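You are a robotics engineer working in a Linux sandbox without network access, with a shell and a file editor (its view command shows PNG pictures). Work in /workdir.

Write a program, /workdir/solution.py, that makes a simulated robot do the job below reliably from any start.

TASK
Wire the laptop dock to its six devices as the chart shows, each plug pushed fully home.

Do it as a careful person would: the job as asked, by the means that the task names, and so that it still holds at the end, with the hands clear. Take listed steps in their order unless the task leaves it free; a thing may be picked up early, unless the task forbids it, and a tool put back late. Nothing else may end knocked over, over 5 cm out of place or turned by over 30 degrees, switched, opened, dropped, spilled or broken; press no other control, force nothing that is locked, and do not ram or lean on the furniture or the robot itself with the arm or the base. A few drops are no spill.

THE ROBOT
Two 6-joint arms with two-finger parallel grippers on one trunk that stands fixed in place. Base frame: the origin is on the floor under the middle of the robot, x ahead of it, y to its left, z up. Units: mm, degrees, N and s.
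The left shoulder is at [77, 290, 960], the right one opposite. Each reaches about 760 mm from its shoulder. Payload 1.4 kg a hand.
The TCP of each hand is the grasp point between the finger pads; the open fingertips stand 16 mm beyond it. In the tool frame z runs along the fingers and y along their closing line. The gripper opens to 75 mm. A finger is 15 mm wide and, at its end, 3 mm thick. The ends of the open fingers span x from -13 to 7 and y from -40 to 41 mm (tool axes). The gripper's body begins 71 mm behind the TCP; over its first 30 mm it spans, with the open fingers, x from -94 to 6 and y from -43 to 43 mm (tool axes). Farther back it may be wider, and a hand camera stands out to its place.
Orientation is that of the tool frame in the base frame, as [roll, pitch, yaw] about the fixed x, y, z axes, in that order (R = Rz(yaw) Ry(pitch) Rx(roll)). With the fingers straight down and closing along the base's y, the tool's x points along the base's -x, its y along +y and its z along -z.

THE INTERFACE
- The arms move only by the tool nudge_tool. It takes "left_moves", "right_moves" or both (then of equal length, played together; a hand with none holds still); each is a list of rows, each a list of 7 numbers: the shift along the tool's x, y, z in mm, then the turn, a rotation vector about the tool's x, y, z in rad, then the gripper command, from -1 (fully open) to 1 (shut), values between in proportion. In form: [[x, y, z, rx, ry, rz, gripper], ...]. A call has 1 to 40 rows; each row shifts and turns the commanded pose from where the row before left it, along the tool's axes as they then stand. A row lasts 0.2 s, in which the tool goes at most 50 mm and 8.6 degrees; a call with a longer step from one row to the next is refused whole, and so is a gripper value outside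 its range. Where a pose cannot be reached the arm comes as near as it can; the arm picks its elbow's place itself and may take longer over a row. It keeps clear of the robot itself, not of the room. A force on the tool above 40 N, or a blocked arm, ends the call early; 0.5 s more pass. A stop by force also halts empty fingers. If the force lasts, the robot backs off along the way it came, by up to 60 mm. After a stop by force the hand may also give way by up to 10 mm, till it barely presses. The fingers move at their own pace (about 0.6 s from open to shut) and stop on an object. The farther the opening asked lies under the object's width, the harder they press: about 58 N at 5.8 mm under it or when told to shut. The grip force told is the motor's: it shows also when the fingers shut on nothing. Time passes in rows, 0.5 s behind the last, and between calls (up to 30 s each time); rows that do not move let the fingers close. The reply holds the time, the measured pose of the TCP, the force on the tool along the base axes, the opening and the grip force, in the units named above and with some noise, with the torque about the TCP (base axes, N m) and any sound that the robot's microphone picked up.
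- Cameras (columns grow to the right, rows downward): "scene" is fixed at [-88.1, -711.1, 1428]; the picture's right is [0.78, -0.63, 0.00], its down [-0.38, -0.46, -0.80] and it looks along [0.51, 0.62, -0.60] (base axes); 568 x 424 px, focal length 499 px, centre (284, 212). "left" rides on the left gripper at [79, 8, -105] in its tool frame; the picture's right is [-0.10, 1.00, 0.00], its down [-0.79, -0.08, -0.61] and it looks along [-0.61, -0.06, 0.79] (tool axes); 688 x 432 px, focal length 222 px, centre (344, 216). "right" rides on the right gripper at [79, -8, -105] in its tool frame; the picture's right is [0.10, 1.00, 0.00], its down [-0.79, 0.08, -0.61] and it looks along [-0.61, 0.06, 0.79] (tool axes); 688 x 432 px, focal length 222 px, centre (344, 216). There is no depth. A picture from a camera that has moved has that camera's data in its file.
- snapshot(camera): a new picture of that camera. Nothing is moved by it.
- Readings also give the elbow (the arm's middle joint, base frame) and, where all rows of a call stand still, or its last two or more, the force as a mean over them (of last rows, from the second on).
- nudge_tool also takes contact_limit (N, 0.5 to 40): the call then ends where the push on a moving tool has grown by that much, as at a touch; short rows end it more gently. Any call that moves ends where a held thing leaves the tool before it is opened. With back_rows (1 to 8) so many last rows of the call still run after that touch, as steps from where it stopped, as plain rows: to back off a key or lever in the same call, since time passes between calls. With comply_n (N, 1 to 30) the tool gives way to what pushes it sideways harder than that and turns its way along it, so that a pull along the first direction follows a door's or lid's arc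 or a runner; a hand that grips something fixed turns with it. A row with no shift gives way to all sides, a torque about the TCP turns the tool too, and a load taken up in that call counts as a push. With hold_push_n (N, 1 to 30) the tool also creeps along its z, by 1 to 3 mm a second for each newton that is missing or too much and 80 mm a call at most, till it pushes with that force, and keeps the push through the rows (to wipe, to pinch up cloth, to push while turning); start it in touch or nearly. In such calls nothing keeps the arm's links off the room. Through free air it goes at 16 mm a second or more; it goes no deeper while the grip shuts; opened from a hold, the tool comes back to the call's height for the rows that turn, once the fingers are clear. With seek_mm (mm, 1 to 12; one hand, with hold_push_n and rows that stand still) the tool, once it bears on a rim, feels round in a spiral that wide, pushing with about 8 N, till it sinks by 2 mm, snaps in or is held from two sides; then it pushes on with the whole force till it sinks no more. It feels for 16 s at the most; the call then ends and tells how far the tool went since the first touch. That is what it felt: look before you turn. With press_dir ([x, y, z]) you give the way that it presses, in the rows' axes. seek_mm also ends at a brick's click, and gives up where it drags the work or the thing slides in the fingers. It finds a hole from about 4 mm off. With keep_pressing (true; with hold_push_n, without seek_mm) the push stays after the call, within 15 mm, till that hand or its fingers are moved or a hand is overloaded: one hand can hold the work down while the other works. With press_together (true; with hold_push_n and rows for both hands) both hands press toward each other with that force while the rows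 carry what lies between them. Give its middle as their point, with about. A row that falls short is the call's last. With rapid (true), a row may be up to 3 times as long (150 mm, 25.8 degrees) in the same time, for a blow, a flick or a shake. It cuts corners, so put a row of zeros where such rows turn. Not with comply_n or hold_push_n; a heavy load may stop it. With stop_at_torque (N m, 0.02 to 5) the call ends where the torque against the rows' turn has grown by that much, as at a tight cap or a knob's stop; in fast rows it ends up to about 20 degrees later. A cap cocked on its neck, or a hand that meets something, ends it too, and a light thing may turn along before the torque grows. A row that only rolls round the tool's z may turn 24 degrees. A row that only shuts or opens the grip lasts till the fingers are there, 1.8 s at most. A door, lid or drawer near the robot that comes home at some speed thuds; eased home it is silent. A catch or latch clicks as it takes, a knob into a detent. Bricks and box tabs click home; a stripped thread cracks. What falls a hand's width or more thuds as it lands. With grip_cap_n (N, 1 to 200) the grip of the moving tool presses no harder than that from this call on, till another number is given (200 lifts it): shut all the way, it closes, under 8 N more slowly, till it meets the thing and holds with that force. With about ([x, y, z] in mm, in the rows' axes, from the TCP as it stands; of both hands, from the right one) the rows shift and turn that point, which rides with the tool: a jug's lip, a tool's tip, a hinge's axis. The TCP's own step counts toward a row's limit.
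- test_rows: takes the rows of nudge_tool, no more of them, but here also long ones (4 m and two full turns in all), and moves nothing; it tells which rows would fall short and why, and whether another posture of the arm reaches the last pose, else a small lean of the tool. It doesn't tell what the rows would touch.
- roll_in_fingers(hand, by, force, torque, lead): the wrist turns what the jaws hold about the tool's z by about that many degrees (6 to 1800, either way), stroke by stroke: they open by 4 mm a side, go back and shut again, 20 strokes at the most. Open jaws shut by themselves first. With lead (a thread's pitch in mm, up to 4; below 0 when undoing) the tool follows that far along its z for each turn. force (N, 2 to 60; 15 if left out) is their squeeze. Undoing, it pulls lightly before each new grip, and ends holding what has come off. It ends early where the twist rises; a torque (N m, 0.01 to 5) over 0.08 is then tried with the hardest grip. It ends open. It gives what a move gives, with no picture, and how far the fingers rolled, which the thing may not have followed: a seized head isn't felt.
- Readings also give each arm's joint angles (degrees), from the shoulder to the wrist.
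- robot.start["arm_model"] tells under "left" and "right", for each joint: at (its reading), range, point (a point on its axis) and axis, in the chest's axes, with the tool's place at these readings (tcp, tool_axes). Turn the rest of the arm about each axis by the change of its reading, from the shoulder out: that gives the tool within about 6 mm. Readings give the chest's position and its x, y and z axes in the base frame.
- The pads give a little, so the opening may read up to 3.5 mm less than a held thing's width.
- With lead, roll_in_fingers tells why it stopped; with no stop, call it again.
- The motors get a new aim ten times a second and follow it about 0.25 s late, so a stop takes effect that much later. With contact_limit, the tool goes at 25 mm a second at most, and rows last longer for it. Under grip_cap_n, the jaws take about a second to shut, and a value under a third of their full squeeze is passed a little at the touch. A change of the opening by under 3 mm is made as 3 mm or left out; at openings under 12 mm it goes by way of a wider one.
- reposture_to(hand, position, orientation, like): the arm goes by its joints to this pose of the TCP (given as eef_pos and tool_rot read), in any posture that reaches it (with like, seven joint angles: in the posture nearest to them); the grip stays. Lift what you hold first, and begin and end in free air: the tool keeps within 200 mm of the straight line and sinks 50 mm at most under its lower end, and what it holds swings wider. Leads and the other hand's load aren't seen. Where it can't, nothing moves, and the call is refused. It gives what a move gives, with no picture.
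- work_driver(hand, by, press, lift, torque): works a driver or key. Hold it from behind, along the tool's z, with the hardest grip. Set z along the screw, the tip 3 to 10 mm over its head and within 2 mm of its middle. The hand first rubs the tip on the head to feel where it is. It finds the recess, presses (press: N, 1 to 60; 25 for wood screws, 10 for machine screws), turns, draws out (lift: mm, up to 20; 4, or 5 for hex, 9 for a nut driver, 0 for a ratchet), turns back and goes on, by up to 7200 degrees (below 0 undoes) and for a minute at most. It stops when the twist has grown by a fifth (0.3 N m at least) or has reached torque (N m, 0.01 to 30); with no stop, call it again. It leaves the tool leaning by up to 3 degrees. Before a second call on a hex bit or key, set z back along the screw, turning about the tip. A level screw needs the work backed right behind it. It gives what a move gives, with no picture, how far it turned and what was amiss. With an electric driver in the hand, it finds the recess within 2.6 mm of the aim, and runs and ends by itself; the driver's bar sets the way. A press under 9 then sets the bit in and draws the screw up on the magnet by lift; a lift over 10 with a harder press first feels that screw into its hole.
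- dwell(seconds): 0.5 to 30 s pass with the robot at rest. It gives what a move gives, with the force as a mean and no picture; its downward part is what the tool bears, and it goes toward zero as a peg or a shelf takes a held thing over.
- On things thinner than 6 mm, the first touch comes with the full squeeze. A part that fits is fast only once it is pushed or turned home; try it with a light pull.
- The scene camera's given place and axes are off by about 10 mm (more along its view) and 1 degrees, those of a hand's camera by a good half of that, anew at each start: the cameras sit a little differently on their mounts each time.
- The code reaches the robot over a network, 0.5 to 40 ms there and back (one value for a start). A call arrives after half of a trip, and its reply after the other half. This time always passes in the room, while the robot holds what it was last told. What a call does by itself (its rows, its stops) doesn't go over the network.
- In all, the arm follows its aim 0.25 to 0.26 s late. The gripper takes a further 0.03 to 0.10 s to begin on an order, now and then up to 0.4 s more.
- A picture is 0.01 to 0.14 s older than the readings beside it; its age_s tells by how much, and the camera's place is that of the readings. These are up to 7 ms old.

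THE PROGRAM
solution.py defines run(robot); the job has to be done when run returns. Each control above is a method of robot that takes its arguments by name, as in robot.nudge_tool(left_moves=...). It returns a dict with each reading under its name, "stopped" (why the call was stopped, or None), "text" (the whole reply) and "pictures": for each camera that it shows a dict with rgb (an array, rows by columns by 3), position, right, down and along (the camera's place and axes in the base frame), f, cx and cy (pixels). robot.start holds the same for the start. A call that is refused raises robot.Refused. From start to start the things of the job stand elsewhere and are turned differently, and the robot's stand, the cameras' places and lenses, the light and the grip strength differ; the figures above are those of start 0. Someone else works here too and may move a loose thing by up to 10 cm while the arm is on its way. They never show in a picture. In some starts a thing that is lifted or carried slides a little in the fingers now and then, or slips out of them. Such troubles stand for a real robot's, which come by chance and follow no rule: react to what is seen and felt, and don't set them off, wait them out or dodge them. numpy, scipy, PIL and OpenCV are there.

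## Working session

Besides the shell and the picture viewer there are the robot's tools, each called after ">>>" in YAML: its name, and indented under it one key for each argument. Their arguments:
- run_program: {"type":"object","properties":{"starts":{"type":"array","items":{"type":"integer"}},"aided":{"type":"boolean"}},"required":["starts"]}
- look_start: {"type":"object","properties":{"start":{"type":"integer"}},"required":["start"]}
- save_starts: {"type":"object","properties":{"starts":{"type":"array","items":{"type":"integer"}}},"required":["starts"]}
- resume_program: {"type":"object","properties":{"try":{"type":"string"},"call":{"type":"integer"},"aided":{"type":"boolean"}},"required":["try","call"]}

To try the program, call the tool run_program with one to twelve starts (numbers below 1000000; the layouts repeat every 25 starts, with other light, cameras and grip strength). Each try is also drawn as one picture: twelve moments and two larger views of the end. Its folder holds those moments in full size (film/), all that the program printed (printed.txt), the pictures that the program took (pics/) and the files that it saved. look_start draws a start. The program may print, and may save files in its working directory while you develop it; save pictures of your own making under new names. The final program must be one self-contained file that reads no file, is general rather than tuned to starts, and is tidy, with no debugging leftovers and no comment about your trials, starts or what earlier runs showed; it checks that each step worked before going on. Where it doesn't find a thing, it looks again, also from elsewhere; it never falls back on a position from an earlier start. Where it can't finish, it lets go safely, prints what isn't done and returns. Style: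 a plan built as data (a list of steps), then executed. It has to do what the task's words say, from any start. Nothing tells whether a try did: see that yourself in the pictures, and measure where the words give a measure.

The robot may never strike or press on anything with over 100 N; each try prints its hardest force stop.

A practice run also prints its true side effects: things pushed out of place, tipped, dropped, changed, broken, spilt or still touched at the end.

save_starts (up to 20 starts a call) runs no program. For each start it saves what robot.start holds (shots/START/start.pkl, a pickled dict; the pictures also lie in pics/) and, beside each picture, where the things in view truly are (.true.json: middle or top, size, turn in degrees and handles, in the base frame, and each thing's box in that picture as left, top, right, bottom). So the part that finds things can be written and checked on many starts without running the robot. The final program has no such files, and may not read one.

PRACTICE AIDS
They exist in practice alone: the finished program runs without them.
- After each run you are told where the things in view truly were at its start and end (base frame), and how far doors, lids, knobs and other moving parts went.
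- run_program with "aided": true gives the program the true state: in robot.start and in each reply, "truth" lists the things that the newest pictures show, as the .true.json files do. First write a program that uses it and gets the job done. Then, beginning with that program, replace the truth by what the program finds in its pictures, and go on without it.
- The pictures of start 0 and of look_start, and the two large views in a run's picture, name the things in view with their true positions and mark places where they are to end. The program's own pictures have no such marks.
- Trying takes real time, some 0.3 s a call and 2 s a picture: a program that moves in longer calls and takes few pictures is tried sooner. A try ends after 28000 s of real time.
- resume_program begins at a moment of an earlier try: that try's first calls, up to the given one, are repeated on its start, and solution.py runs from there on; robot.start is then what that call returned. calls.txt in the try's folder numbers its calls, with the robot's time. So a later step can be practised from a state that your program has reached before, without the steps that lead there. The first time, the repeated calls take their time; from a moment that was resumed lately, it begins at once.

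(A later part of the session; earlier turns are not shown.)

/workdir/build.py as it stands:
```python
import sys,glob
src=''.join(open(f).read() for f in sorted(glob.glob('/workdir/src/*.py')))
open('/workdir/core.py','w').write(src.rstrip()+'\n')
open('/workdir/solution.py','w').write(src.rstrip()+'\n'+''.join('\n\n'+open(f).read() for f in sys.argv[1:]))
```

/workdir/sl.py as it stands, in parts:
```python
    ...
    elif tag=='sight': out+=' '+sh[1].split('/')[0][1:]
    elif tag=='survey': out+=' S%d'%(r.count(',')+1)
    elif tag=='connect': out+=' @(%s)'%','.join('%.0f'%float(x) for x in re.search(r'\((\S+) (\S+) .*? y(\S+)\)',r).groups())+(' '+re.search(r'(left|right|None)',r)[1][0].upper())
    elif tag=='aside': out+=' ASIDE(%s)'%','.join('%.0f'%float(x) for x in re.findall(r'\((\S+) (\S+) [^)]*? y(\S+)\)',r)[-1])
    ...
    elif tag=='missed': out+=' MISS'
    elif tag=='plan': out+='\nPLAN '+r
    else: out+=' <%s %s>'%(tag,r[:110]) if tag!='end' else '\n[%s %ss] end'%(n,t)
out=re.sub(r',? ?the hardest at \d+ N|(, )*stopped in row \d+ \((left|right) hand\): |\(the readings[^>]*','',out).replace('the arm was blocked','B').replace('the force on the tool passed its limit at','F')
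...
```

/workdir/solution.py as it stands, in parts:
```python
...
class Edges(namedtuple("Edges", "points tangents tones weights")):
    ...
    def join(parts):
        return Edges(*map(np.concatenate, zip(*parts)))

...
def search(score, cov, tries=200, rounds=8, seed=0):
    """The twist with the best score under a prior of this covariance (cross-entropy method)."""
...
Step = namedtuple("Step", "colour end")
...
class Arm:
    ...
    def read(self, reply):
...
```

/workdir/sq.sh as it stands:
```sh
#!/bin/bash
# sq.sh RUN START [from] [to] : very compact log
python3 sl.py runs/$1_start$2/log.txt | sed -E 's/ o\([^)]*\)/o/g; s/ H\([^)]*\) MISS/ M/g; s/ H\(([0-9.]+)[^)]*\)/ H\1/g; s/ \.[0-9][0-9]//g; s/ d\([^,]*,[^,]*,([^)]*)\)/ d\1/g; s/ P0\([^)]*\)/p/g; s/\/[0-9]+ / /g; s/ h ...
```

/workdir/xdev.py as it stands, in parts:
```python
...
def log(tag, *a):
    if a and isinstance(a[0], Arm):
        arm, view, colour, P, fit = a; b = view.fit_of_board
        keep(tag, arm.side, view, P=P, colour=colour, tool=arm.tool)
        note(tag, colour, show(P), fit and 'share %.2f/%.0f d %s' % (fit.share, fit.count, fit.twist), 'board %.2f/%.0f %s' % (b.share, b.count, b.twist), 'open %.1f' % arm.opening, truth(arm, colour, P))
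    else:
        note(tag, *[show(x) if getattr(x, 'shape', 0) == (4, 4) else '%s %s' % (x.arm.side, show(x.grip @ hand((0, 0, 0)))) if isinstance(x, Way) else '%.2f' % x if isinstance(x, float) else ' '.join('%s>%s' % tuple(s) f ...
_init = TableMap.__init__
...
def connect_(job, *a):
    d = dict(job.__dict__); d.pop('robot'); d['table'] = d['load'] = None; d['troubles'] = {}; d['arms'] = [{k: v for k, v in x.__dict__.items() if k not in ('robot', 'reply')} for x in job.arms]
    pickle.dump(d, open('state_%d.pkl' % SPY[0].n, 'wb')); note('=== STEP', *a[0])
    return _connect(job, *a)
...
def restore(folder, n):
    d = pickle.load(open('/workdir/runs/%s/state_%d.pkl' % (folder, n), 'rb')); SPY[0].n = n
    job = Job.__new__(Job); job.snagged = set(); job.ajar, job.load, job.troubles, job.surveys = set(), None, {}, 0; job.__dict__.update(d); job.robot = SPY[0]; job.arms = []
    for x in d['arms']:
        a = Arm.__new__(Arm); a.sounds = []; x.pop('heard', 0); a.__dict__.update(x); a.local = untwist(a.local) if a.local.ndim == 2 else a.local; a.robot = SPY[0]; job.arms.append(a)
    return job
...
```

```bash
cd /workdir && cat src/a_geometry.py; cat w1.py w7.py u8.py
```

```text
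"""Wires the laptop dock to its six devices.

Lengths are in mm and angles in degrees. Poses are 4 x 4 matrices in the board's frame: the origin lies on the
table under the middle of the dock's front, x points into the devices, y to the left and z up. A plug's frame has
its origin where the nose leaves the body, x along the nose and z up.
"""
from collections import Counter, namedtuple
from contextlib import suppress
from functools import cache
from itertools import takewhile

import cv2
import numpy as np
from numpy.linalg import inv, norm
from scipy.optimize import lsq_linear
from scipy.spatial.transform import Rotation

# ---------------------------------------------------------------------------------------------- the things

Device = namedtuple("Device", "y width depth height colour")
DEVICES = {
    "power supply": Device(355.0, 68.0, 104.0, 54.0, (45, 45, 45)),
    "router": Device(272.0, 80.0, 83.0, 49.0, (225, 222, 208)),
    "backup drive": Device(184.8, 77.5, 110.0, 49.3, (52, 74, 140)),
    "dock": Device(0.0, 276.0, 114.5, 50.0, (82, 85, 88)),
    "card reader": Device(-185.0, 70.0, 70.0, 49.0, (175, 175, 172)),
    "screen": Device(-269.7, 83.0, 93.0, 49.0, (52, 54, 57)),
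    "speaker": Device(-354.0, 70.0, 75.0, 56.0, (160, 45, 45)),
}
PLANK = np.array([(0, -402, 0), (130, 402, 16.4)])
SOLIDS = np.array([[(0, d.y - d.width / 2, 0), (d.depth, d.y + d.width / 2, d.height)] for d in DEVICES.values()]
                  + [PLANK, [(54, -103, 46), (98, 103, 59)], [(48, -352, 78), (70, -188, 190)]], float)
SOCKET_Z, BEZEL_X, BEZEL_SIZE = 29.5, -0.3, (26.7, 18.7)
WOOD, TABLE, BEZEL = np.array([(75, 55, 30), (130, 130, 115), (108, 106, 98)], float)

# The wiring chart, with each lead's plug body (length, width, height), its corner radius, nose length, socket hole,
# and its tint: the logarithm of its colour over the table's.
Lead = namedtuple("Lead", "dock_y device body radius nose hole round tint")
LEADS = {
    "black": Lead(112.5, "power supply", (27.0, 10.5, 11.0), 3.75, 9.0, (6.4, 6.4), True, (-0.9, -0.9, -0.8)),
    "yellow": Lead(67.5, "router", (23.5, 13.3, 12.4), 2.5, 13.0, (13.1, 9.3), False, (0.4, 0.2, -0.9)),
    "blue": Lead(22.5, "backup drive", (24.2, 15.4, 8.8), 2.5, 9.7, (13.5, 5.9), False, (-0.75, -0.35, 0.4)),
    "white": Lead(-22.5, "card reader", (22.7, 12.3, 7.7), 2.5, 7.0, (10.0, 3.9), False, (0.55, 0.55, 0.6)),
    "red": Lead(-67.5, "screen", (26.7, 20.5, 10.6), 2.0, 9.3, (15.2, 5.8), False, (0.2, -0.85, -0.8)),
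    "green": Lead(-112.5, "speaker", (23.0, 10.1, 9.6), 3.0, 12.5, (4.3, 4.3), True, (-0.77, 0.03, -0.5)),
}
CABLE, HANGING = 345, 110  # a cable's length, and how much of it hangs in the air behind a socket
LINK, LINKS = 8.0, 50  # a lead with its plugs as a chain
TABLE_DEPTH, TABLE_HALF_WIDTH = 228, 590
DARK = (-0.33, -0.33, -0.33)
FINGERTIP = np.array([5.0, 0, 16])  # between the fingers' corners on the camera's side, in the tool's frame


def socket_y(colour, end):
    return LEADS[colour].dock_y if end == "dock" else DEVICES[end].y


def socket_pose(colour, end):
    """The pose of a plug that is fully home."""
    return pose(at=(BEZEL_X, socket_y(colour, end), SOCKET_Z))


# ---------------------------------------------------------------------------------------------- geometry

def pose(turn=None, at=(0, 0, 0)):
    T = np.eye(4)
    T[:3, 3] = at
    if turn is not None:
        T[:3, :3] = turn
    return T


def placed(at, heading=0.0, pitch=0.0, roll=0.0):
    return pose(Rotation.from_euler("xyz", (roll, pitch, heading), degrees=True).as_matrix(), at)


def heading_of(T):
    return np.degrees(np.arctan2(T[1, 0], T[0, 0]))


def wrap(angle):
    return (angle + 180) % 360 - 180


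def twist(v):
    """The pose for a shift v[:3] and a rotation vector v[3:]."""
    return pose(cv2.Rodrigues(np.radians(np.asarray(v[3:], float)))[0], v[:3])


def untwist(T):
    return np.r_[T[:3, 3], Rotation.from_matrix(T[:3, :3]).as_rotvec(degrees=True)]


def carry(T, points):
    return np.asarray(points, float) @ T[:3, :3].T + T[:3, 3]


def carry_many(T, twists, points):
    """The points as T @ twist(v) places them, for each v of the twists."""
    turns = Rotation.from_rotvec(twists[:, 3:], degrees=True).as_matrix()
    return carry(T, points @ turns.transpose(0, 2, 1) + twists[:, None, :3])


def shifted(T, by):
    return pose(at=by) @ T


def hand(at, heading=0.0, tilt=0.0, lean=0.0):
    """The tool with its fingers down, their near corner at this point, and its camera looking along the heading."""
    return placed(at, heading, -tilt) @ placed((0, 0, 0), roll=lean) @ pose(np.diag([-1.0, 1, -1])) @ pose(at=-FINGERTIP)


def spread(*sigmas):
    return np.diag(np.square(np.array(sigmas, float)))


def section(width, height, radius=0.0):
    """The 16 corners (y, z) of a rounded rectangle."""
    a = (np.arange(4)[:, None] + (0, 0.34, 0.66, 1)).ravel() * np.pi / 2
    corners = np.repeat([(1, 1), (-1, 1), (-1, -1), (1, -1)], 4, axis=0) * (width / 2 - radius, height / 2 - radius)
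    return corners + radius * np.c_[np.cos(a), np.sin(a)]


def prism(x0, x1, corners):
    return np.vstack([np.c_[np.full(len(corners), x), corners] for x in (x0, x1)])


def grid(*axes):
    return np.stack(np.meshgrid(*axes, indexing="ij"), -1).reshape(-1, len(axes)).astype(float)


def mesh(xs, ys):
    """A grid of places on the table. Such places are complex numbers x + iy."""
    return grid(xs, ys) @ (1, 1j)


def turn(heading):
    return np.exp(1j * np.radians(heading))


def flat_place(T):
    """A pose seen from above: its place and its direction."""
    return T[0, 3] + 1j * T[1, 3], turn(heading_of(T))


def resampled(line, count):
    along = np.r_[0, np.cumsum(abs(np.diff(line)))]
    return np.interp(np.linspace(0, along[-1], count), along, line)


# ---------------------------------------------------------------------------------------------- edge models

class Edges(namedtuple("Edges", "points tangents tones weights")):
    """Points on edges. Seen along its tangent, an edge has more of its tone on the left than on the right."""

    @staticmethod
    def line(a, b, tone, step, weight=1.0):
        a, b = np.array(a, float), np.array(b, float)
        n = max(1, round(norm(b - a) / step))
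        points = a + (b - a) * ((np.arange(n) + 0.5) / n)[:, None]
        return Edges(points, np.tile((b - a) / norm(b - a), (n, 1)), np.tile(tone, (n, 1)), np.full(n, weight))

    @staticmethod
    def join(parts):
        return Edges(*map(np.concatenate, zip(*parts)))

    def only(self, keep):
        return Edges(*(column[keep] for column in self))

    def carried(self, T):
        return self._replace(points=carry(T, self.points), tangents=self.tangents @ T[:3, :3].T)


def contrast(inner, outer):
    step = np.subtract(inner, outer)
    return step / norm(step)


def board_edges():
    """The edges of the plank, the devices and the sockets, and the normal of the face that each belongs to."""
    fronts = [Edges.line((0, PLANK[1, 1], 0), (0, PLANK[0, 1], 0), contrast(WOOD, TABLE), 6, 0.5)]
    tops = []
    for d in DEVICES.values():
        left, right, low, top = d.y + d.width / 2, d.y - d.width / 2, PLANK[1, 2], d.height
        lit, shaded = np.array(d.colour, float), np.array(d.colour) * 0.56
        rim = contrast(lit, (100, 95, 80))
        fronts += [Edges.line((0, left - 2, low), (0, right + 2, low), contrast(shaded, WOOD), 6),
                   Edges.line((0, right + 2, top), (0, left - 2, top), contrast(shaded, lit), 6, 0.3)]
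        tops += [Edges.line((d.depth - 3, left, top), (3, left, top), rim, 6, 0.4),
                 Edges.line((3, right, top), (d.depth - 3, right, top), rim, 6, 0.4),
                 Edges.line((d.depth, right + 2, top), (d.depth, left - 2, top), rim, 6, 0.3)]
    for colour, lead in LEADS.items():
        for end in ("dock", lead.device):
            centre, face = socket_pose(colour, end)[:3, 3], np.array(DEVICES[end].colour) * 0.56
            frames = [(lead.hole, lead.round, contrast((35, 35, 33), BEZEL), 2.5)]
            if norm(BEZEL - face) > 50:
                frames.append((BEZEL_SIZE, False, contrast(BEZEL, face), 3))
            for size, is_round, tone, step in frames:
                if is_round:
                    a = np.arange(20) * np.pi / 10
                    ring = np.c_[0 * a, np.cos(a), np.sin(a)] * size[0] / 2 + centre
                    sides = zip(ring[1::2], ring[::2])
                else:
                    ring = np.array([(0, 1, 1), (0, 1, -1), (0, -1, -1), (0, -1, 1)]) * (0, *size) / 2 + centre
                    sides = [(a + (b - a) / norm(b - a), b - (b - a) / norm(b - a))
                             for a, b in zip(ring, np.roll(ring, -1, 0))]
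                fronts += [Edges.line(a, b, tone, step) for a, b in sides]
    fronts, tops = Edges.join(fronts), Edges.join(tops)
    return Edges.join([fronts, tops]), np.repeat([(-1, 0, 0), (0, 0, 1)], [len(fronts[0]), len(tops[0])], axis=0)


def board_patches():
    """Points scattered over the board's faces and the table before it, with their colours."""
    rng = np.random.default_rng(0)
    faces = [(PLANK[0], (0, *PLANK[1, 1:]), 400, WOOD), ((-22, -420, 0), (-3, 420, 0), 300, TABLE)]
    for d in DEVICES.values():
        left, right = d.y + d.width / 2, d.y - d.width / 2
        faces += [((0, right, PLANK[1, 2]), (0, left, d.height), 1.2 * d.width, np.array(d.colour) * 0.56),
                  ((0, right, d.height), (50, left, d.height), 0.6 * d.width, d.colour)]
    points = np.vstack([rng.uniform(low, high, (int(n), 3)) for low, high, n, _ in faces])
    colours = np.vstack([np.tile(colour, (int(n), 1)) for _, _, n, colour in faces]).astype(float)
    sockets = [socket_y(colour, end) for colour, lead in LEADS.items() for end in ("dock", lead.device)]
    colours[(points[:, 0] == 0) & (abs(points[:, 1:2] - sockets).min(1) < BEZEL_SIZE[0] / 2)
            & (abs(points[:, 2] - SOCKET_Z) < BEZEL_SIZE[1] / 2)] = BEZEL
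    return points, colours


def finger_edges(opening):
    """The outline that the fingers show to their own camera, in the tool's frame."""
    corners = np.array([(5.2, 20.8, -42.9), (5.2, 7.46, -11.05), (5.1, 2.65, 16.36), (4.6, 0, 16.0),
                        (-8.0, -0.04, 15.26), (-37.5, 1.24, -19.0)]) + (0, opening / 2, 0)
    lines = []
    for chain in (corners, corners[::-1] * (1, -1, 1)):
        for a, b in zip(chain, chain[1:]):
            lines.append(Edges.line(a + 0.1 * (b - a), b + 0.1 * (a - b), DARK, 2))
    return Edges.join(lines)


def behind_solids(points, eye):
    rays = (eye - points) / norm(eye - points, axis=1)[:, None] + 1e-9
    a = (SOLIDS[:, 0] + 0.7 - points[:, None]) / rays[:, None]
    b = (SOLIDS[:, 1] - 0.7 - points[:, None]) / rays[:, None]
    enter, leave = np.minimum(a, b).max(2), np.maximum(a, b).min(2)
    return ((leave > enter) & (leave > 1)).any(1)


def hand_points(opening):
    """Points on the outside of the fingers, the gripper's body and the camera, in the tool's frame."""
    z = np.arange(16, -57, -4.0)
    thick = opening / 2 + np.interp(-z, (-16, 11, 43, 56), (2.6, 7.5, 21, 27))
    far = -8 - 0.87 * (16 - z)
    fingers = np.vstack([np.c_[np.full(len(z), 5.0), thick, z], np.c_[(5 + far) / 2, (thick + opening / 2 + 3) / 2, z],
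                         np.c_[far, np.full(len(z), opening / 2 + 3), z]])
    body = grid(np.linspace(-94, 20, 9), (-48, -24, 0, 24, 48), (-66, -100, -135))
    camera = carry(placed((79, 0, -105), pitch=-37.5), grid((-20, 0, 20), (-28, -10, 10, 28), (-28, -12, 4)))
    return np.vstack([fingers, fingers * (1, -1, 1), body, camera])


def clearance(tool, opening, seated=()):
    """How near the hand comes to the board, to the plugs seated in it or to the wall beside the table."""
    boxes = [socket_pose(colour, end)[:3, 3] + np.array([(-1.7, -0.5, -0.5), (0, 0.5, 0.5)]) * LEADS[colour].body
             for colour, end in seated]
    boxes, points = np.array([*SOLIDS, *boxes]), carry(tool, hand_points(opening))[:, None]
    gaps = norm(np.maximum(np.maximum(boxes[:, 0] - points, points - boxes[:, 1]), 0), axis=2)
    return min(gaps.min(), TABLE_HALF_WIDTH + 15 - points[..., 1].max())


BOARD_EDGES, BOARD_FACES = board_edges()
PATCH_POINTS, PATCH_COLOURS = board_patches()


from dev import *
from core import *
import sys,os,time
from multiprocessing import Pool
def surveys(run,st):
    L=[d for d in runlog(run,st) if d['tag']=='survey'];ns=[d['n'] for d in L]
    D=f'runs/{run:03d}_start{st}/';S=sorted(int(f.split('_')[-1][:-4]) for f in glob.glob(D+'state_*.pkl'))
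    for n in sorted({k for k in ns if ns.count(k)>1})[:9]:
        k=max([s for s in S if s<=n] or [S[0]]);d=pickle.load(open(D+f'state_{k}.pkl','rb'))
        yield n,[x for x in L if x['n']==n],set(d['home'])|set(d.get('ajar',()))
def draw(M,found,k=1):
    I=mapimg(M,[(c,p,'%.2f'%s) for c,(C,P) in found.items() for s,p in P if s<9],1)
    I=(I*.55+140*.45).astype(np.uint8)
    for c,(C,P) in found.items():
        for z in C: cv2.circle(I,(int(round(M.YS[-1]-z.imag)),int(round(-z.real))),1,COL[c],-1)
    return I
def one(a):
    run,st=a;out=[]
    for n,V,home in surveys(run,st):
        t=time.time();M=TableMap([asview(d) for d in V],home)
        found={c:M.find_lead(c,[e for e in ends_of(c) if (c,e) in home]) for c in LEADS}
        rows=[(c,len([e for e in ends_of(c) if (c,e) in home]),abs(np.diff(C)).sum(),[s for s,p in P],(M.at(M.may_show(c,.6),C[6:-6],.4)>.35).mean()) for c,(C,P) in found.items()]
        out.append((run,st,n,rows,label(draw(M,found),'%d %d:%d'%(run,st,n)),time.time()-t))
    return out
if __name__=='__main__':
    jobs=[(int(d[5:8]),int(d.split('start')[1])) for r in sys.argv[1:] for d in glob.glob(f'runs/{int(r):03d}_*')]
    R=sum(Pool(2).map(one,jobs),[]);pickle.dump(R,open('v/w1.pkl','wb'))
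    print(len(R),'time',np.mean([r[5] for r in R]))
    for c in LEADS:
        print(c,[np.percentile([x[2] for r in R for x in r[3] if x[0]==c and x[1]==k] or [0],(10,50,90)).round() for k in range(3)],np.percentile([s for r in R for x in r[3] if x[0]==c for s in x[3] if s<9],(2,10,50)))
    for i,r in enumerate(R):
        bad=[(x[0],x[1],round(x[2]),round(min(x[3]),2),round(x[4],2)) for x in r[3] if min(x[3])<.6 or x[4]<.6 or abs(x[2]-395)>25]
        if bad: print(i,r[:3],' '.join('%s%d:%d,%.1f,%.2f'%b for b in bad))
import os;os.environ['OMP_NUM_THREADS']='1';os.environ['OPENBLAS_NUM_THREADS']='1'
from w1 import *
from s15 import load
import core
def offline(run,st,n0=0):
    n,V,home=next(x for x in surveys(run,st) if x[0]>=n0)
    D=f'{run:03d}_start{st}';S=sorted(int(f.split('_')[-1][:-4]) for f in glob.glob('runs/'+D+'/state_*.pkl'))
    job=load(D,max([s for s in S if s<=n] or [S[0]]));job.wires={};job.tries=Counter();job.chance=np.random.default_rng(0)
    job.map_leads([asview(d) for d in V]);return job
def one(st):
    job=offline(21,st);t=time.time();steps=job.missing();order=best_order(steps,job.wires,{s:0 for s in steps});t=time.time()-t
    W=dict(job.wires);out=[]
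    for s in order:
        w=W[s.colour].starting_at(s.end);O=[x for c,x in W.items() if c!=s.colour];h=max(w.hindered_by(o) for o in O);d=sum(w.drags(o) for o in O)
        W[s.colour],stop=w.plugged([x for c,x in job.wires.items() if c!=s.colour])
        out.append('%s>%s%s%s%s'%(s.colour[:3],s.end[:2].upper() if s.end!='dock' else 'd','(%.1f)'%h if h>.15 else '','D' if d else '','@%.0f'%stop[0] if stop[0] in (-110,-135,-160,-185) else ''))
    found={c:(w.course,[p for k,p in job.loose.items() if k.colour==c]) for c,w in job.wires.items()}
    I=draw(job.table,found)
    for c,w in job.wires.items():
        for z in w.course[w.under]: cv2.circle(I,(int(round(job.table.YS[-1]-z.imag)),int(round(-z.real))),4,COL[c],1)
    return '%d %.1fs: '%(st,t)+' '.join(out),label(I[:,90:1090].copy(),st)
if __name__=='__main__':
    R=Pool(2).map(one,(0,2,4,5,6,7,8,9,11,12,13,14))
    print('\n'.join(r[0] for r in R));cv2.imwrite('v/a.png',cv2.resize(tile([r[1] for r in R],2),None,fx=.7,fy=.7,interpolation=cv2.INTER_AREA))
from dev import *
import sys,os
# raw pictures of a run: RUN "start:n,n start:n" k  (pics are numbered otherwise than calls: matched by time)
run=int(sys.argv[1]);k=float(sys.argv[3]) if len(sys.argv)>3 else .58;ims=[]
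for part in sys.argv[2].split():
    st,ns=part.split(':');D=f'runs/{run:03d}_start{st}/'
    calls=[l.split() for l in open(D+'calls.txt') if l[0].isdigit()];snaps=[int(c[0]) for c in calls if c[-1]=='snapshot']
    F=[f for f in sorted(glob.glob(D+'pics/*.png'),key=lambda f:int(os.path.basename(f).split('_')[0])) if not os.path.basename(f).startswith('000')]
    for n in map(int,ns.split(',')):
        i=next(i for i,s in enumerate(snaps) if s>=n);I=cv2.imread(F[i])[::-1,::-1]
        if k>.9: I=I[60:340,150:550]
        ims.append(label(cv2.resize(I,None,fx=k,fy=k,interpolation=cv2.INTER_AREA),'%s:%d %s'%(st,snaps[i],os.path.basename(F[i])[-9:-4])))
cv2.imwrite('v/a.png',tile(ims,3))
```

```bash
cd /workdir && python3 - <<'E'
s=open('xdev.py').read()
s=s.replace("d['table'] = d['load'] = None;","d['table'] = d['load'] = None; d['wires'] = {}; d['loose'] = {}; d['tries'] = Counter({tuple(k): v for k, v in d['tries'].items()})\n    for k in ('home', 'ajar', 'snagged'): d[k] = {tuple(x) for x in d[k]}\n   ")
s=s.replace("job.__dict__.update(d); job.robot","job.tries, job.chance = Counter(), np.random.default_rng(0); job.__dict__.update(d); job.wires = {}\n    for k in ('home', 'ajar', 'snagged'): setattr(job, k, {Step(*x) for x in getattr(job, k)})\n    job.robot")
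s=s.replace("' '.join('%s>%s' % tuple(s) for s in x)","' '.join(s[0][:3] + '>' + ('d' if s[1] == 'dock' else 'V') for s in x)")
open('xdev.py','w').write(s)
s=open('sl.py').read()
s=s.replace("""(' '+re.search(r'(left|right|None)',r)[1][0].upper())""","""(' '+re.search(r'(left|right|None)',r)[1][0].upper())+' sc%s hi%s'%tuple(x[:3] for x in r.split()[-2:])""")
s=s.replace("""    elif tag=='plan': out+='\\nPLAN '+r""","""    elif tag=='plan': out+=' PLAN '+r if 'PLAN' not in out else ''
    elif tag=='via': out+=' v'+b[0].split(',')[0].split('.')[0]
    elif tag=='cable': out+=' CAB(%s)'%r.split()[-1]
    elif tag=='drag': out+=' DRAG(%s by %s c%s)'%(','.join('%.0f'%float(x) for x in re.search(r'\\((\\S+) (\\S+) ',r).groups()),','.join('%.0f'%float(x) for x in b[0].split(',')[:2]),r.split()[-1])""")
s=s.replace("""out+=' S%d'%(r.count(',')+1)""","""out+=' S%d'%(r.count(',')+1) if r.count(',')!=0 else ''""")
open('sl.py','w').write(s)
E
grep -n "def connect_" -A6 xdev.py; cat e15.py; python3 build.py xdev.py && python3 -c "import ast;ast.parse(open('solution.py').read())"; cat dev.py
```

```text
43:def connect_(job, *a):
44-    d = dict(job.__dict__); d.pop('robot'); d['table'] = d['load'] = None; d['wires'] = {}; d['loose'] = {}; d['tries'] = Counter({tuple(k): v for k, v in d['tries'].items()})
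45-    for k in ('home', 'ajar', 'snagged'): d[k] = {tuple(x) for x in d[k]}
46-    d['troubles'] = {}; d['arms'] = [{k: v for k, v in x.__dict__.items() if k not in ('robot', 'reply')} for x in job.arms]
47-    pickle.dump(d, open('state_%d.pkl' % SPY[0].n, 'wb')); note('=== STEP', *a[0])
48-    return _connect(job, *a)
49-Job.do = connect_
def experiment(robot):
    job = restore('021_start2', 25); job.survey(); table = job.table
    k = 0
    for colour, end in (('yellow', 'router'), ('white', 'dock'), ('green', 'dock'), ('red', 'screen'), ('blue', 'dock'), ('black', 'dock')):
        plug = job.loose[colour, end]; length = LEADS[colour].body[0]
        for back, tilt, cap in ((60, 0, 200), (110, 0, 12), (160, 12, 200)):
            spots = grid([-length - back], np.arange(-50, 51, 1), [0], [0], [0], np.arange(-60, 61, 5))
            cable = table.at(table.leads[colour], carry_many(plug, spots, grid(np.arange(-12, 13, 3), (-1, 1), [0]))).mean(1)
            spot = shifted(plug @ twist(spots[cable.argmax()]), (0, 0, -plug[2, 3]))
            ways = [w for w in (Way(arm, hand((-6.5 * np.cos(np.radians(h)), 0, 0), h, tilt)) for h in (0, 180) for arm in job.arms) if w.serves(spot)]
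            if not ways: note('no way'); continue
            arm, tool = ways[0].arm, spot @ ways[0].grip
            job.take_turn(arm); arm.travel(shifted(tool, (0, 0, 50)), opening=17); job.look(arm)
            arm.hover(shifted(tool, (0, 0, 18))); job.look(arm)
            arm.move(shifted(tool, (0, 0, -6)), speed=4, shake=True)
            miss = arm.tool[:3, 3] - tool[:3, 3]
            arm.set_opening(0)
            arm.read(robot.nudge_tool(**{arm.side + '_moves': [[0, 0, 0, 0, 0, 0, 1.0]]}, grip_cap_n=cap)); o1 = arm.opening
            arm.move(shifted(tool, (0, 0, 14)), speed=6)
            v = job.look(arm); keep('cable', arm.side, v)
            note('TRY', colour, back, tilt, cap, miss, 'open %.1f %.1f' % (o1, arm.opening), arm.reply[arm.side + '_grip_force'])
            arm.move(shifted(tool, (0, 0, 1)), speed=6); job.let_go(arm, colour)
import pickle, numpy as np, cv2, glob, json
from mont import mont
from scipy.spatial.transform import Rotation as Rot
np.set_printoptions(precision=2, suppress=True, linewidth=200)
def zoom(i,k): return cv2.resize(np.ascontiguousarray(i),None,fx=k,fy=k,interpolation=cv2.INTER_CUBIC)
def loadlog(n):
    return pickle.load(open(glob.glob(f'/workdir/runs/{n:03d}_*/log.pkl')[0],'rb'))
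def plot(series,W=600,H=300,title='',eq=False):
    I=np.full((H,W,3),255,np.uint8);xs=np.concatenate([np.asarray(s[0],float) for s in series]);ys=np.concatenate([np.asarray(s[1],float) for s in series])
    x0,x1,y0,y1=xs.min(),xs.max()+1e-9,ys.min(),ys.max()+1e-9
    f=lambda x,y:(int(40+(x-x0)/(x1-x0)*(W-50)),int(H-20-(y-y0)/(y1-y0)*(H-40)))
    for t in np.linspace(0,1,5):
        y=y0+t*(y1-y0);cv2.line(I,f(x0,y),f(x1,y),(230,)*3);cv2.putText(I,'%.2f'%y,(0,f(x0,y)[1]),0,.35,(0,0,0));x=x0+t*(x1-x0);cv2.putText(I,'%.2f'%x,(f(x,y0)[0]-15,H-4),0,.35,(0,0,0))
    if y0<0<y1: cv2.line(I,f(x0,0),f(x1,0),(150,)*3)
    cols=[(200,0,0),(0,0,220),(0,150,0),(0,150,200),(150,0,150),(0,0,0)]
    for k,s in enumerate(series):
        P=[f(a,b) for a,b in zip(s[0],s[1])]
        for p in P: cv2.circle(I,p,2,cols[k%6],-1)
        if len(s)<3: cv2.polylines(I,[np.array(P)],False,cols[k%6])
    cv2.putText(I,title,(50,14),0,.5,(0,0,0));return I

def asview(d):
    import core
    if 'rgb' not in d: d['rgb']=cv2.imdecode(d['jpg'],1)
    v=core.View(dict(rgb=d['rgb'],f=d['f'],cx=d['centre'][0]+.5,cy=d['centre'][1]+.5),d['mount'],d['opening']);v.image=d['rgb'].astype(np.float32);v.camera=d['camera'];v.located=d['located'];v.fit_of_board=None
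    if 'hidden' in d: v.hidden=np.unpackbits(d['hidden'])[:v.hidden.size].reshape(v.hidden.shape)
    return v
def crop(v,centre3,items=(),R=45,k=4):
    import core
    Ti=np.linalg.inv(v.camera);u=np.rint(v.pixels(core.carry(Ti,centre3))).astype(int)
    I=cv2.copyMakeBorder(np.clip(v.image[...,::-1]*1.3,0,255).astype(np.uint8),400,400,400,400,0)
    I=zoom(I[400+u[1]-R:400+u[1]+R,400+u[0]-R:400+u[0]+R],k)
    for X,c in items:
        for p in (v.pixels(core.carry(Ti,X))-(u-R)+.5)*k-.5:
            if 0<=p[0]<I.shape[1]-1 and 0<=p[1]<I.shape[0]-1: I[int(p[1]+.5),int(p[0]+.5)]=c
    return I[::-1,::-1].copy()
def tile(ims,n):
    ims=list(ims)
    while len(ims)%n: ims.append(np.zeros_like(ims[0]))
    return np.vstack([np.hstack(ims[i:i+n]) for i in range(0,len(ims),n)])
def label(I,t): cv2.putText(I,str(t),(3,13),0,.45,(0,255,255));return I
def runlog(n,s):
    f=open(f'/workdir/runs/{n:03d}_start{s}/log.pkl','rb');L=[]
    while True:
        try: x=pickle.load(f)
        except Exception: return L
        L+=x if isinstance(x,list) else [x]
def whole(v,items=(),k=1):
    import core
    I=zoom(np.clip(v.image[...,::-1]*1.2,0,255).astype(np.uint8),k)
    for X,c in items:
        X=core.carry(np.linalg.inv(v.camera),X);X=X[X[:,2]>20]
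        for u in (v.pixels(X)+.5)*k-.5:
            if 0<=u[0]<I.shape[1]-1 and 0<=u[1]<I.shape[0]-1: I[int(u[1]+.5),int(u[0]+.5)]=c
    return I[::-1,::-1].copy()
COL=dict(black=(0,0,0),yellow=(0,200,230),blue=(255,60,0),white=(255,255,255),red=(0,0,255),green=(0,170,0))
def mapimg(M,plugs=(),k=.8):
    import core
    I=np.full(M.shows['red'].shape+(3,),140.)
    for c,F in M.shows.items(): I=I*(1-F[...,None])+F[...,None]*COL[c]
    I=np.ascontiguousarray(I[:,::-1]).astype(np.uint8)
    for c,P,t in plugs:
        L,W,H=core.LEADS[c].body;X=core.carry(P,[(0,W/2,0),(-L,W/2,0),(-L,-W/2,0),(0,-W/2,0),(12,0,0)]);u=np.c_[M.YS[-1]-X[:,1],-X[:,0]]
        cv2.polylines(I,[np.rint(u*4).astype(np.int32)],True,(255,0,255),1,cv2.LINE_AA,2);cv2.putText(I,t,(int(u[1,0]),int(u[1,1]+24)),0,.45,COL[c])
    return cv2.resize(I,None,fx=k,fy=k,interpolation=cv2.INTER_AREA)
```

>>> run_program:
  starts: [5,11]

```text
start 5: the program ran to its end; ended at 1260 s after 743 calls; force stops 1, the hardest at 40 N; side effects: none; picture: runs/023_start5/film.png
truly, at the start (base frame, mm): black lead middle [323.0, 179.0, 743.0]; black plug middle [355.0, 363.0, 745.0], turned -10.0 degrees; black plug middle [290.0, -4.0, 745.0], turned 170.0 degrees; yellow lead middle [372.0, -353.0, 743.0]; yellow plug middle [397.0, -165.0, 746.0], turned -8.0 degrees; yellow plug middle [347.0, -541.0, 746.0], turned 172.0 degrees; blue lead middle [380.0, 94.0, 743.0]; blue plug middle [380.0, 281.0, 744.0], turned 0.0 degrees; blue plug middle [378.0, -92.0, 745.0], turned 179.0 degrees; white lead middle [423.0, -286.0, 743.0]; white plug middle [418.0, -100.0, 744.0], turned 2.0 degrees; white plug middle [428.0, -473.0, 744.0], turned -178.0 degrees; red lead middle [386.0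, 16.0, 744.0]; red plug middle [433.0, 196.0, 745.0], turned -14.0 degrees; red plug middle [337.0, -163.0, 745.0], turned 165.0 degrees; green lead middle [272.0, -384.0, 743.0]
truly, at the end (base frame, mm): black lead middle [368.0, 109.0, 756.0]; black plug middle [446.0, 225.0, 771.0], turned -90.0 degrees; black plug middle [446.0, -17.0, 771.0], turned -91.0 degrees; yellow lead middle [359.0, 33.0, 755.0]; yellow plug middle [449.0, 141.0, 771.0], turned -88.0 degrees; yellow plug middle [449.0, -63.0, 771.0], turned -90.0 degrees; blue lead middle [350.0, -27.0, 754.0]; blue plug middle [447.0, 55.0, 771.0], turned -90.0 degrees; blue plug middle [446.0, -108.0, 771.0], turned -89.0 degrees; white lead middle [356.0, -242.0, 753.0]; white plug middle [447.0, -152.0, 771.0], turned -91.0 degrees; white plug middle [446.0, -315.0, 771.0], turned -88.0 degrees; red lead middle [390.0, -322.0, 771.0]; red plug middle [446.0, -198.0, 771.0], turned -90.0 degrees; red plug middle [446.0, -400.0, 771.0], turned 90.0 degrees; green lead middle [367.0, -360.0, 758.0]

start 11: the program ran to its end; ended at 2129 s after 1406 calls; force stops 2, the hardest at 63 N; side effects: none; picture: runs/023_start11/film.png
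truly, at the start (base frame, mm): black lead middle [273.0, 229.0, 743.0]; black plug middle [295.0, 414.0, 745.0], turned -7.0 degrees; black plug middle [250.0, 44.0, 745.0], turned 173.0 degrees; yellow lead middle [366.0, -207.0, 744.0]; yellow plug middle [393.0, -22.0, 746.0], turned -7.0 degrees; yellow plug middle [334.0, -391.0, 746.0], turned 167.0 degrees; blue lead middle [418.0, 289.0, 743.0]; blue plug middle [442.0, 475.0, 744.0], turned -7.0 degrees; blue plug middle [395.0, 104.0, 744.0], turned 173.0 degrees; white lead middle [391.0, -150.0, 743.0]; white plug middle [426.0, 34.0, 744.0], turned -10.0 degrees; white plug middle [376.0, -337.0, 744.0], turned -178.0 degrees; red lead middle [336.0, 299.0, 743.0]; red plug middle [317.0, 484.0, 745.0], turned 6.0 degrees; red plug middle [356.0, 114.0, 745.0], turned -174.0 degrees; green lead middle [339.0, -228.0, 743.0]
truly, at the end (base frame, mm): black lead middle [366.0, 258.0, 763.0]; black plug middle [446.0, 375.0, 771.0], turned -90.0 degrees; black plug middle [446.0, 133.0, 771.0], turned -91.0 degrees; yellow lead middle [358.0, 189.0, 755.0]; yellow plug middle [449.0, 292.0, 771.0], turned -90.0 degrees; yellow plug middle [449.0, 87.0, 771.0], turned -90.0 degrees; blue lead middle [357.0, 143.0, 756.0]; blue plug middle [447.0, 205.0, 771.0], turned -91.0 degrees; blue plug middle [447.0, 42.0, 771.0], turned -90.0 degrees; white lead middle [359.0, -73.0, 754.0]; white plug middle [446.0, -2.0, 771.0], turned -91.0 degrees; white plug middle [446.0, -165.0, 770.0], turned -90.0 degrees; red lead middle [293.0, 7.0, 766.0]; red plug middle [446.0, -48.0, 771.0], turned -90.0 degrees; red plug middle [291.0, 127.0, 745.0], turned 132.0 degrees; green lead middle [368.0, -210.0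, 756.0]
  return _methods._mean(a, axis=axis, dtype=dtype,
  ret = um.true_divide(
solution.py:473: RuntimeWarning: overflow encountered in divide
  bare = (free / (1 + (odd / leeway) ** 4))[..., None]
Not done: the red lead isn't home in the screen (the fingers didn't close on the red cable alone).
```

```bash
cd /workdir; ./sq.sh 023 5 1 99 260; ./sq.sh 023 11 1 99 300
```

```text
 S4 PLAN red>V bla>d yel>V red>d whi>d blu>d yel>d gre>d blu>V whi>V gre>V bla>V
[25 33s] red screen: @(-119,-41,-104) N sc1.3 hi0.0 ASIDE(-100,-65,-60) d0.7 s-0.40 S4
[46 67s] red screen: @(-100,-63,-65) R sc1.3 hi0.0 d0.8 s-0.40 v-135 H0.92oooooo <stuck something keeps the red plug off its socket> !F 40 N > S4
[189 377s] red dock: @(-82,119,66) R sc1.1 hi1.0 DRAG(-173,-32 by 0,75 c0.85) CAB(1.70) S4
[207 407s] red dock: @(-62,138,72) R sc1.3 hi0.0 d0.5 s-0.40 v-63 H0.92ooo P13(-6.1)p P22(-4.8) !snap P29(-0.5) G(0.99 0.6) S4
[239 457s] white dock: @(-38,38,93) R sc1.3 hi0.0 d0.2 s-0.70 v-55 H1.00oooooo P13(-8.)p P22(-7.1) !snap P29(-3.9) G(0.98 -0.) S4
[274 515s] black dock: @(-178,115,-104) L sc0.8 hi0.0 d0.9 s-0.60 v-104 H0.92ooooo P13(-4.8) !snap P22(0.8) G(0.81 0.4) S4
[309 574s] yellow dock: @(-152,-21,-86) L sc1.0 hi0.7 DRAG(-151,97 by 36,17 c0.76) CAB(2.00) S4
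[329 609s] yellow dock: @(-148,-3,-105) L sc1.3 hi0.8 DRAG(-117,111 by -21,113 c0.61) CAB(2.00) S4
[349 647s] white card reader: @(-20,-332,-64) R sc1.3 hi0.0 d-0.3 s-0.70 v-49 H1.00oooooo P13(-7.5)p !snap P22(-3.3) G(0.98 -0.2) S4
[382 695s] red screen: @(-100,147,19) R sc1.0 hi1.0 d0.8 s1.90 d1.5 s1.30 d0.7 s0.90 <stuck the fingers didn't close on the red plug alone> S4
[420 744s] red screen: @(-100,148,24) R sc1.0 hi1.0 DRAG(-160,86 by 11,-38 c0.24) CAB(2.00) S4
[439 774s] red screen: @(-115,137,58) R sc1.1 hi1.0 DRAG(-152,44 by 0,-40 c0.24) CAB(2.00) S4
[456 806s] blue dock: @(-96,22,-89) L sc1.3 hi0.0 d0.3 s-0.20 v-75 H1.00oooooo P13(-7.2)p P22(-6.5) P29(-4.5) G(0.88 -2.3) <stuck the blue plug didn't snap into the dock>
[484 858s] blue dock: G(0.91 -2.1) !snap P22(-0.6) G(0.74 -0.6) S4
[505 886s] yellow dock: @(-133,39,-62) L sc1.3 hi1.0 d1.6 s-0.10 v-88 H0.68oooooo P13(-6.3) P22(-3.7) P29(-3.7) G(0.69 -2.5) <stuck the yellow plug didn't snap into the dock>
[534 939s] yellow dock: G(0.79 -2.3) !snap P22(1.) G(0.76 -0.3) S4
[556 969s] green speaker: @(-180,-405,-97) R sc1.3 hi0.0 d1.6 s-1.20 v-105 H1.00o P13(-9.7)p Mo P13(-4.8) P22(-1.6) !snap P29(1.2) G(0.75 -0.3) S4
[589 1021s] red screen: @(-113,83,19) R sc1.3 hi0.0 d1.4 s0.00 v-81 H0.93oo P13(-5.8)p !snap P22(0.1) G(0.99 0.3) S4
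[619 1067s] blue backup drive: @(-85,347,80) L sc1.3 hi0.8 DRAG(-95,292 by 23,-113 c1.84) CAB(1.70) S4
[638 1100s] blue backup drive: @(-50,256,56) L sc0.8 hi1.0 DRAG(-167,125 by -1,-115 c1.10) CAB(2.30) S4
[656 1133s] blue backup drive: @(-118,177,76) R sc1.1 hi0.6 d4.1 d1.1 s-0.20 v-83 H1.00o P13(-5.8)p !snap P22(-1.7) G(0.72 -0.3) S4
[691 1185s] black power supply: @(-111,435,83) L sc1.1 hi0.0 d0.5 s-0.30 v-81 H0.84oooo P13(-4.4)p !snap P22(0.5) G(0.99 0.5) G(0.80 -0.3) G(0.84 0.2) G(1.00 -0.) G(0.67 0.1) G(1.00 0.1) G(0.93 0.2) G(0.90 -0.5) G(0.77 -0.3) G(0.61 0.2) G(0.85 -0.2) G(0.93 -1.
[743 1260s] end
 S4 PLAN yel>V gre>d whi>d whi>V red>V blu>d bla>d yel>d red>d blu>V gre>V bla>V
[25 34s] yellow router: @(-58,-37,76) N sc0.9 hi0.6 DRAG(-95,-149 by -35,19 c0.37) CAB(2.00) S4
[42 62s] yellow router: @(-57,-36,50) L sc1.1 hi0.0 d0.5 s-0.10 v-62 H0.92oooo P13(-9.) P22(-7.4) !B P29(-5.9) G(0.64 -3.7) <stuck the yellow plug didn't snap into the router>
[67 103s] yellow router: G(0.86 -3.6) P22(-3.4) !snapB P29(-0.6) G(0.96 -0.8) S4
[90 129s] green dock: @(-153,-16,131) R sc1.1 hi1.0 DRAG(-115,-75 by -46,-59 c0.44) CAB(2.10) S4
[107 160s] green dock: @(-150,-5,108) R sc1.0 hi1.0 DRAG(-132,-75 by 40,-64 c0.35) CAB(2.00) S4
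[127 196s] red screen: @(-98,85,-86) N sc1.2 hi1.0 DRAG(-107,156 by -39,-8 c0.18) CAB(2.00) S4
[144 224s] red screen: @(-130,81,-75) N sc1.3 hi0.0 ASIDE(-120,105,-15) d0.5 s-0.20 S4
[166 256s] red screen: @(-118,101,-23) R sc1.3 hi0.0 d44.8 d145.7 d47.3 <stuck the fingers didn't close on the red plug alone> S4
[198 290s] white dock: @(-28,21,80) R sc1.4 hi0.0 d57.1 d49.1 d60.9 <stuck the fingers didn't close on the white plug alone> S4
[240 353s] white dock: @(-28,21,82) R sc1.4 hi0.0 DRAG(-40,-34 by -115,8 c0.45) !the left forearm leant on something, up to 11 NF 40 N > S4
[255 369s] white card reader: @(-76,-371,-84) R sc0.8 hi0.5 d44.6 !F 63 N > S4
[284 425s] red screen: @(-118,100,-24) R sc1.3 hi0.0 DRAG(-174,243 by 36,18 c0.75) CAB(0.00) <stuck the fingers didn't close on the red cable alone> S4
[304 465s] red screen: @(-118,100,-21) R sc1.3 hi0.0 DRAG(-174,243 by 67,34 c0.87) CAB(0.00) <stuck the fingers didn't close on the red cable alone> S4
[325 506s] red screen: @(-117,100,-24) R sc1.3 hi0.0 DRAG(-174,243 by 67,34 c0.77) CAB(0.00) <stuck the fingers didn't close on the red cable alone> S4
[346 547s] red screen: @(-117,100,-24) R sc1.3 hi0.0 DRAG(-174,243 by 36,17 c0.82) CAB(0.00) <stuck the fingers didn't close on the red cable alone> S4
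[367 590s] red screen: @(-118,100,-25) R sc1.3 hi0.0 DRAG(-174,227 by 73,16 c0.86) CAB(0.00) <stuck the fingers didn't close on the red cable alone> S4
[388 626s] red screen: @(-117,104,-24) R sc1.3 hi0.0 DRAG(-174,243 by 87,75 c0.40) CAB(0.00) <stuck the fingers didn't close on the red cable alone> S4
[410 653s] red screen: @(-118,105,-22) R sc1.3 hi0.0 DRAG(-174,243 by 74,-9 c0.38) CAB(0.00) <stuck the fingers didn't close on the red cable alone> S4
[431 682s] red screen: @(-117,104,-24) R sc1.3 hi0.0 DRAG(-174,243 by 75,-2 c0.37) CAB(0.00) <stuck the fingers didn't close on the red cable alone> S4
[452 712s] green dock: @(-74,-66,55) R sc1.3 hi0.2 d0.9 s-1.10 v-68 H1.00o P13(-4.6) !snap P22(-0.7) G(0.56 -0.9) S4
[482 750s] white dock: @(-28,23,80) R sc1.3 hi0.0 d-0.4 s-1.00 v-52 H1.00oo P13(-7.4)p !snap P22(-2.8) G(0.90 -0.3) S4
[514 794s] white card reader: @(-73,-344,-72) R sc1.3 hi0.0 d0.1 s-1.00 v-67 H1.00o P13(-5.3)p !snap P22(-2.3) G(0.91 -0.3) S4
[545 836s] green speaker: @(-78,-410,-72) R sc1.3 hi0.0 d0.2 s-1.10 v-69 H1.00oo P13(-7.3) P22(-5.2) !snapB P29(-1.3) G(0.56 -0.3) S4
[579 881s] blue dock: @(-63,77,-100) L sc1.2 hi0.0 d72.6 d75.7 d76.1 <stuck the fingers didn't close on the blue plug alone> S4
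[615 950s] red screen: @(-118,105,-24) R sc1.3 hi0.0 DRAG(-174,229 by 62,42 c1.00) CAB(0.00) <stuck the fingers didn't close on the red cable alone> S4
[640 996s] blue dock: @(-63,77,-100) L sc1.2 hi0.0 DRAG(-56,131 by 7,39 c0.18) CAB(0.00) <stuck the fingers didn't close on the blue cable alone> S4
[663 1029s] blue dock: @(-62,76,-98) L sc1.2 hi0.0 DRAG(-56,131 by 6,40 c0.21) CAB(0.00) <stuck the fingers didn't close on the blue cable alone> S4
[686 1065s] blue dock: @(-62,76,-100) L sc1.2 hi0.0 DRAG(-46,161 by 12,38 c0.29) CAB(0.00) <stuck the fingers didn't close on the blue cable alone> S4
[706 1092s] black dock: @(-208,16,-100) L sc1.2 hi0.0 <stuck the black plug doesn't lie as it seemed to> S4
[719 1106s] blue dock: @(-55,71,-94) L sc1.1 hi0.0 DRAG(-43,156 by 7,39 c0.45) CAB(0.00) <stuck the fingers didn't close on the blue cable alone> S4
[742 1137s] blue backup drive: @(-29,416,-118) N sc0.9 hi0.0 ASIDE(-60,416,-60) <stuck the blue plug doesn't lie as it seemed to> S4
[756 1153s] yellow dock: @(-105,-68,-96) L sc1.1 hi1.0 DRAG(-87,64 by 23,113 c0.53) CAB(0.00) <stuck the fingers didn't close on the yellow cable alone> S4
[777 1176s] blue dock: @(-62,73,-98) L sc1.2 hi0.0 DRAG(-55,127 by 10,74 c0.19) CAB(0.00) <stuck the fingers didn't close on the blue cable alone> S4
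[799 1203s] blue dock: @(-62,74,-98) L sc1.2 hi0.0 DRAG(-48,159 by 11,38 c0.22) CAB(0.00) <stuck the fingers didn't close on the blue cable alone> S4
[820 1228s] black dock: @(-208,16,-100) L sc1.2 hi0.0 DRAG(-201,67 by 22,34 c0.34) CAB(0.00) <stuck the fingers didn't close on the black cable alone> S4
[842 1262s] yellow dock: @(-105,-68,-96) L sc1.2 hi1.0 DRAG(-100,18 by -71,90 c0.45) CAB(0.00) <stuck the fingers didn't close on the yellow cable alone> S4
[864 1292s] yellow dock: @(-104,-68,-92) L sc1.1 hi1.0 DRAG(-100,18 by -72,90 c0.59) CAB(0.00) <stuck the fingers didn't close on the yellow cable alone> S4
[886 1322s] yellow dock: @(-105,-68,-96) L sc1.1 hi1.0 DRAG(-100,18 by -72,90 c0.38) CAB(0.00) <stuck the fingers didn't close on the yellow cable alone> S4
[909 1360s] yellow dock: @(-105,-68,-97) L sc1.2 hi1.0 DRAG(-100,17 by -72,90 c0.43) CAB(0.00) <stuck the fingers didn't close on the yellow cable alone> S4
[931 1390s] blue dock: @(-63,77,-100) L sc1.2 hi0.0 DRAG(-57,131 by 7,39 c0.15) CAB(0.00) <stuck the fingers didn't close on the blue cable alone> S4
[954 1424s] black dock: @(-208,18,-100) L sc1.0 hi0.0 <stuck the black plug doesn't lie as it seemed to> S4
[969 1441s] black dock: @(-208,15,-98) L sc1.1 hi0.0 DRAG(-204,39 by 34,21 c0.37) CAB(0.00) <stuck the fingers didn't close on the black cable alone> S4 S12
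[1035 1550s] yellow dock: @(-44,152,-133) N scnan hi0.0 DRAG(-66,234 by -115,0 c0.37) !the left forearm leant on something, up to 20 NB <stuck B; the commanded pose is now the measured one> S4
[1056 1588s] blue dock: @(-62,76,-98) L sc1.3 hi0.0 DRAG(-50,163 by 16,37 c0.20) CAB(2.10) S4
[1076 1623s] blue dock: @(-59,116,-102) L sc1.2 hi0.0 d-0.1 s-0.30 v-62 H1.00o P13(-4.6) !snap P22(-0.5) G(0.90 -0.2) S4
[1106 1670s] black dock: @(-208,14,-94) L sc1.0 hi0.0 DRAG(-198,87 by 9,39 c0.35) CAB(2.20) S4
[1126 1704s] red dock: @(-138,457,80) L sc1.3 hi0.0 d2.1 s-0.50 v-90 H0.89ooo P13(-4.4)p Moooooo P13(-3.5)p !snap P22(-0.3) G(1.00 -0.1) S4
[1168 1771s] blue backup drive: @(-34,351,78) L sc1.3 hi0.0 DRAG(-48,297 by -37,-16 c0.50) CAB(2.10) S4
[1188 1804s] blue backup drive: @(-71,336,73) L sc1.3 hi0.0 d0.6 s-0.60 v-67 H1.00oo P13(-10.5)p !snap P22(-4.6) G(0.81 0.4) S4 S12
[1240 1874s] black dock: @(-212,47,-118) L sc0.5 hi1.0 d4.6 d4.5 d1.8 s-0.40 v-116 H0.96oooo P13(-3.1)p P22(-1.8) !snap P29(1.9) G(0.78 0.5) S4
[1285 1943s] black power supply: @(-163,409,82) L sc1.1 hi0.0 d1.8 s-0.40 v-99 H1.00o P13(-3.4)p !snap P22(1.4) G(0.96 -0.1) S4
[1316 1991s] yellow dock: @(-104,-68,-92) L sc1.2 hi1.0 DRAG(-102,17 by -48,58 c0.97) CAB(2.00) S4
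[1336 2026s] yellow dock: @(-127,-11,-69) L sc1.1 hi1.0 DRAG(-148,41 by 8,39 c0.42) CAB(2.00) S4
[1356 2058s] yellow dock: @(-126,24,-79) L sc1.3 hi0.0 d1.2 s-0.30 v-86 H0.82o P13(-6.1) !snap P22(-2.5) G(0.89 -0.3) G(0.60 -0.6) G(0.68 -0.2) G(0.58 -0.6) G(0.75 -0.1) G(0.53 -0.1) G(0.90 -0.2) G(0.83 -0.3) G(0.57 0.4) G(0.84 -0.1) G(0.80 -0.8) G(0.91 -0.2)
[1406 2129s] end
```

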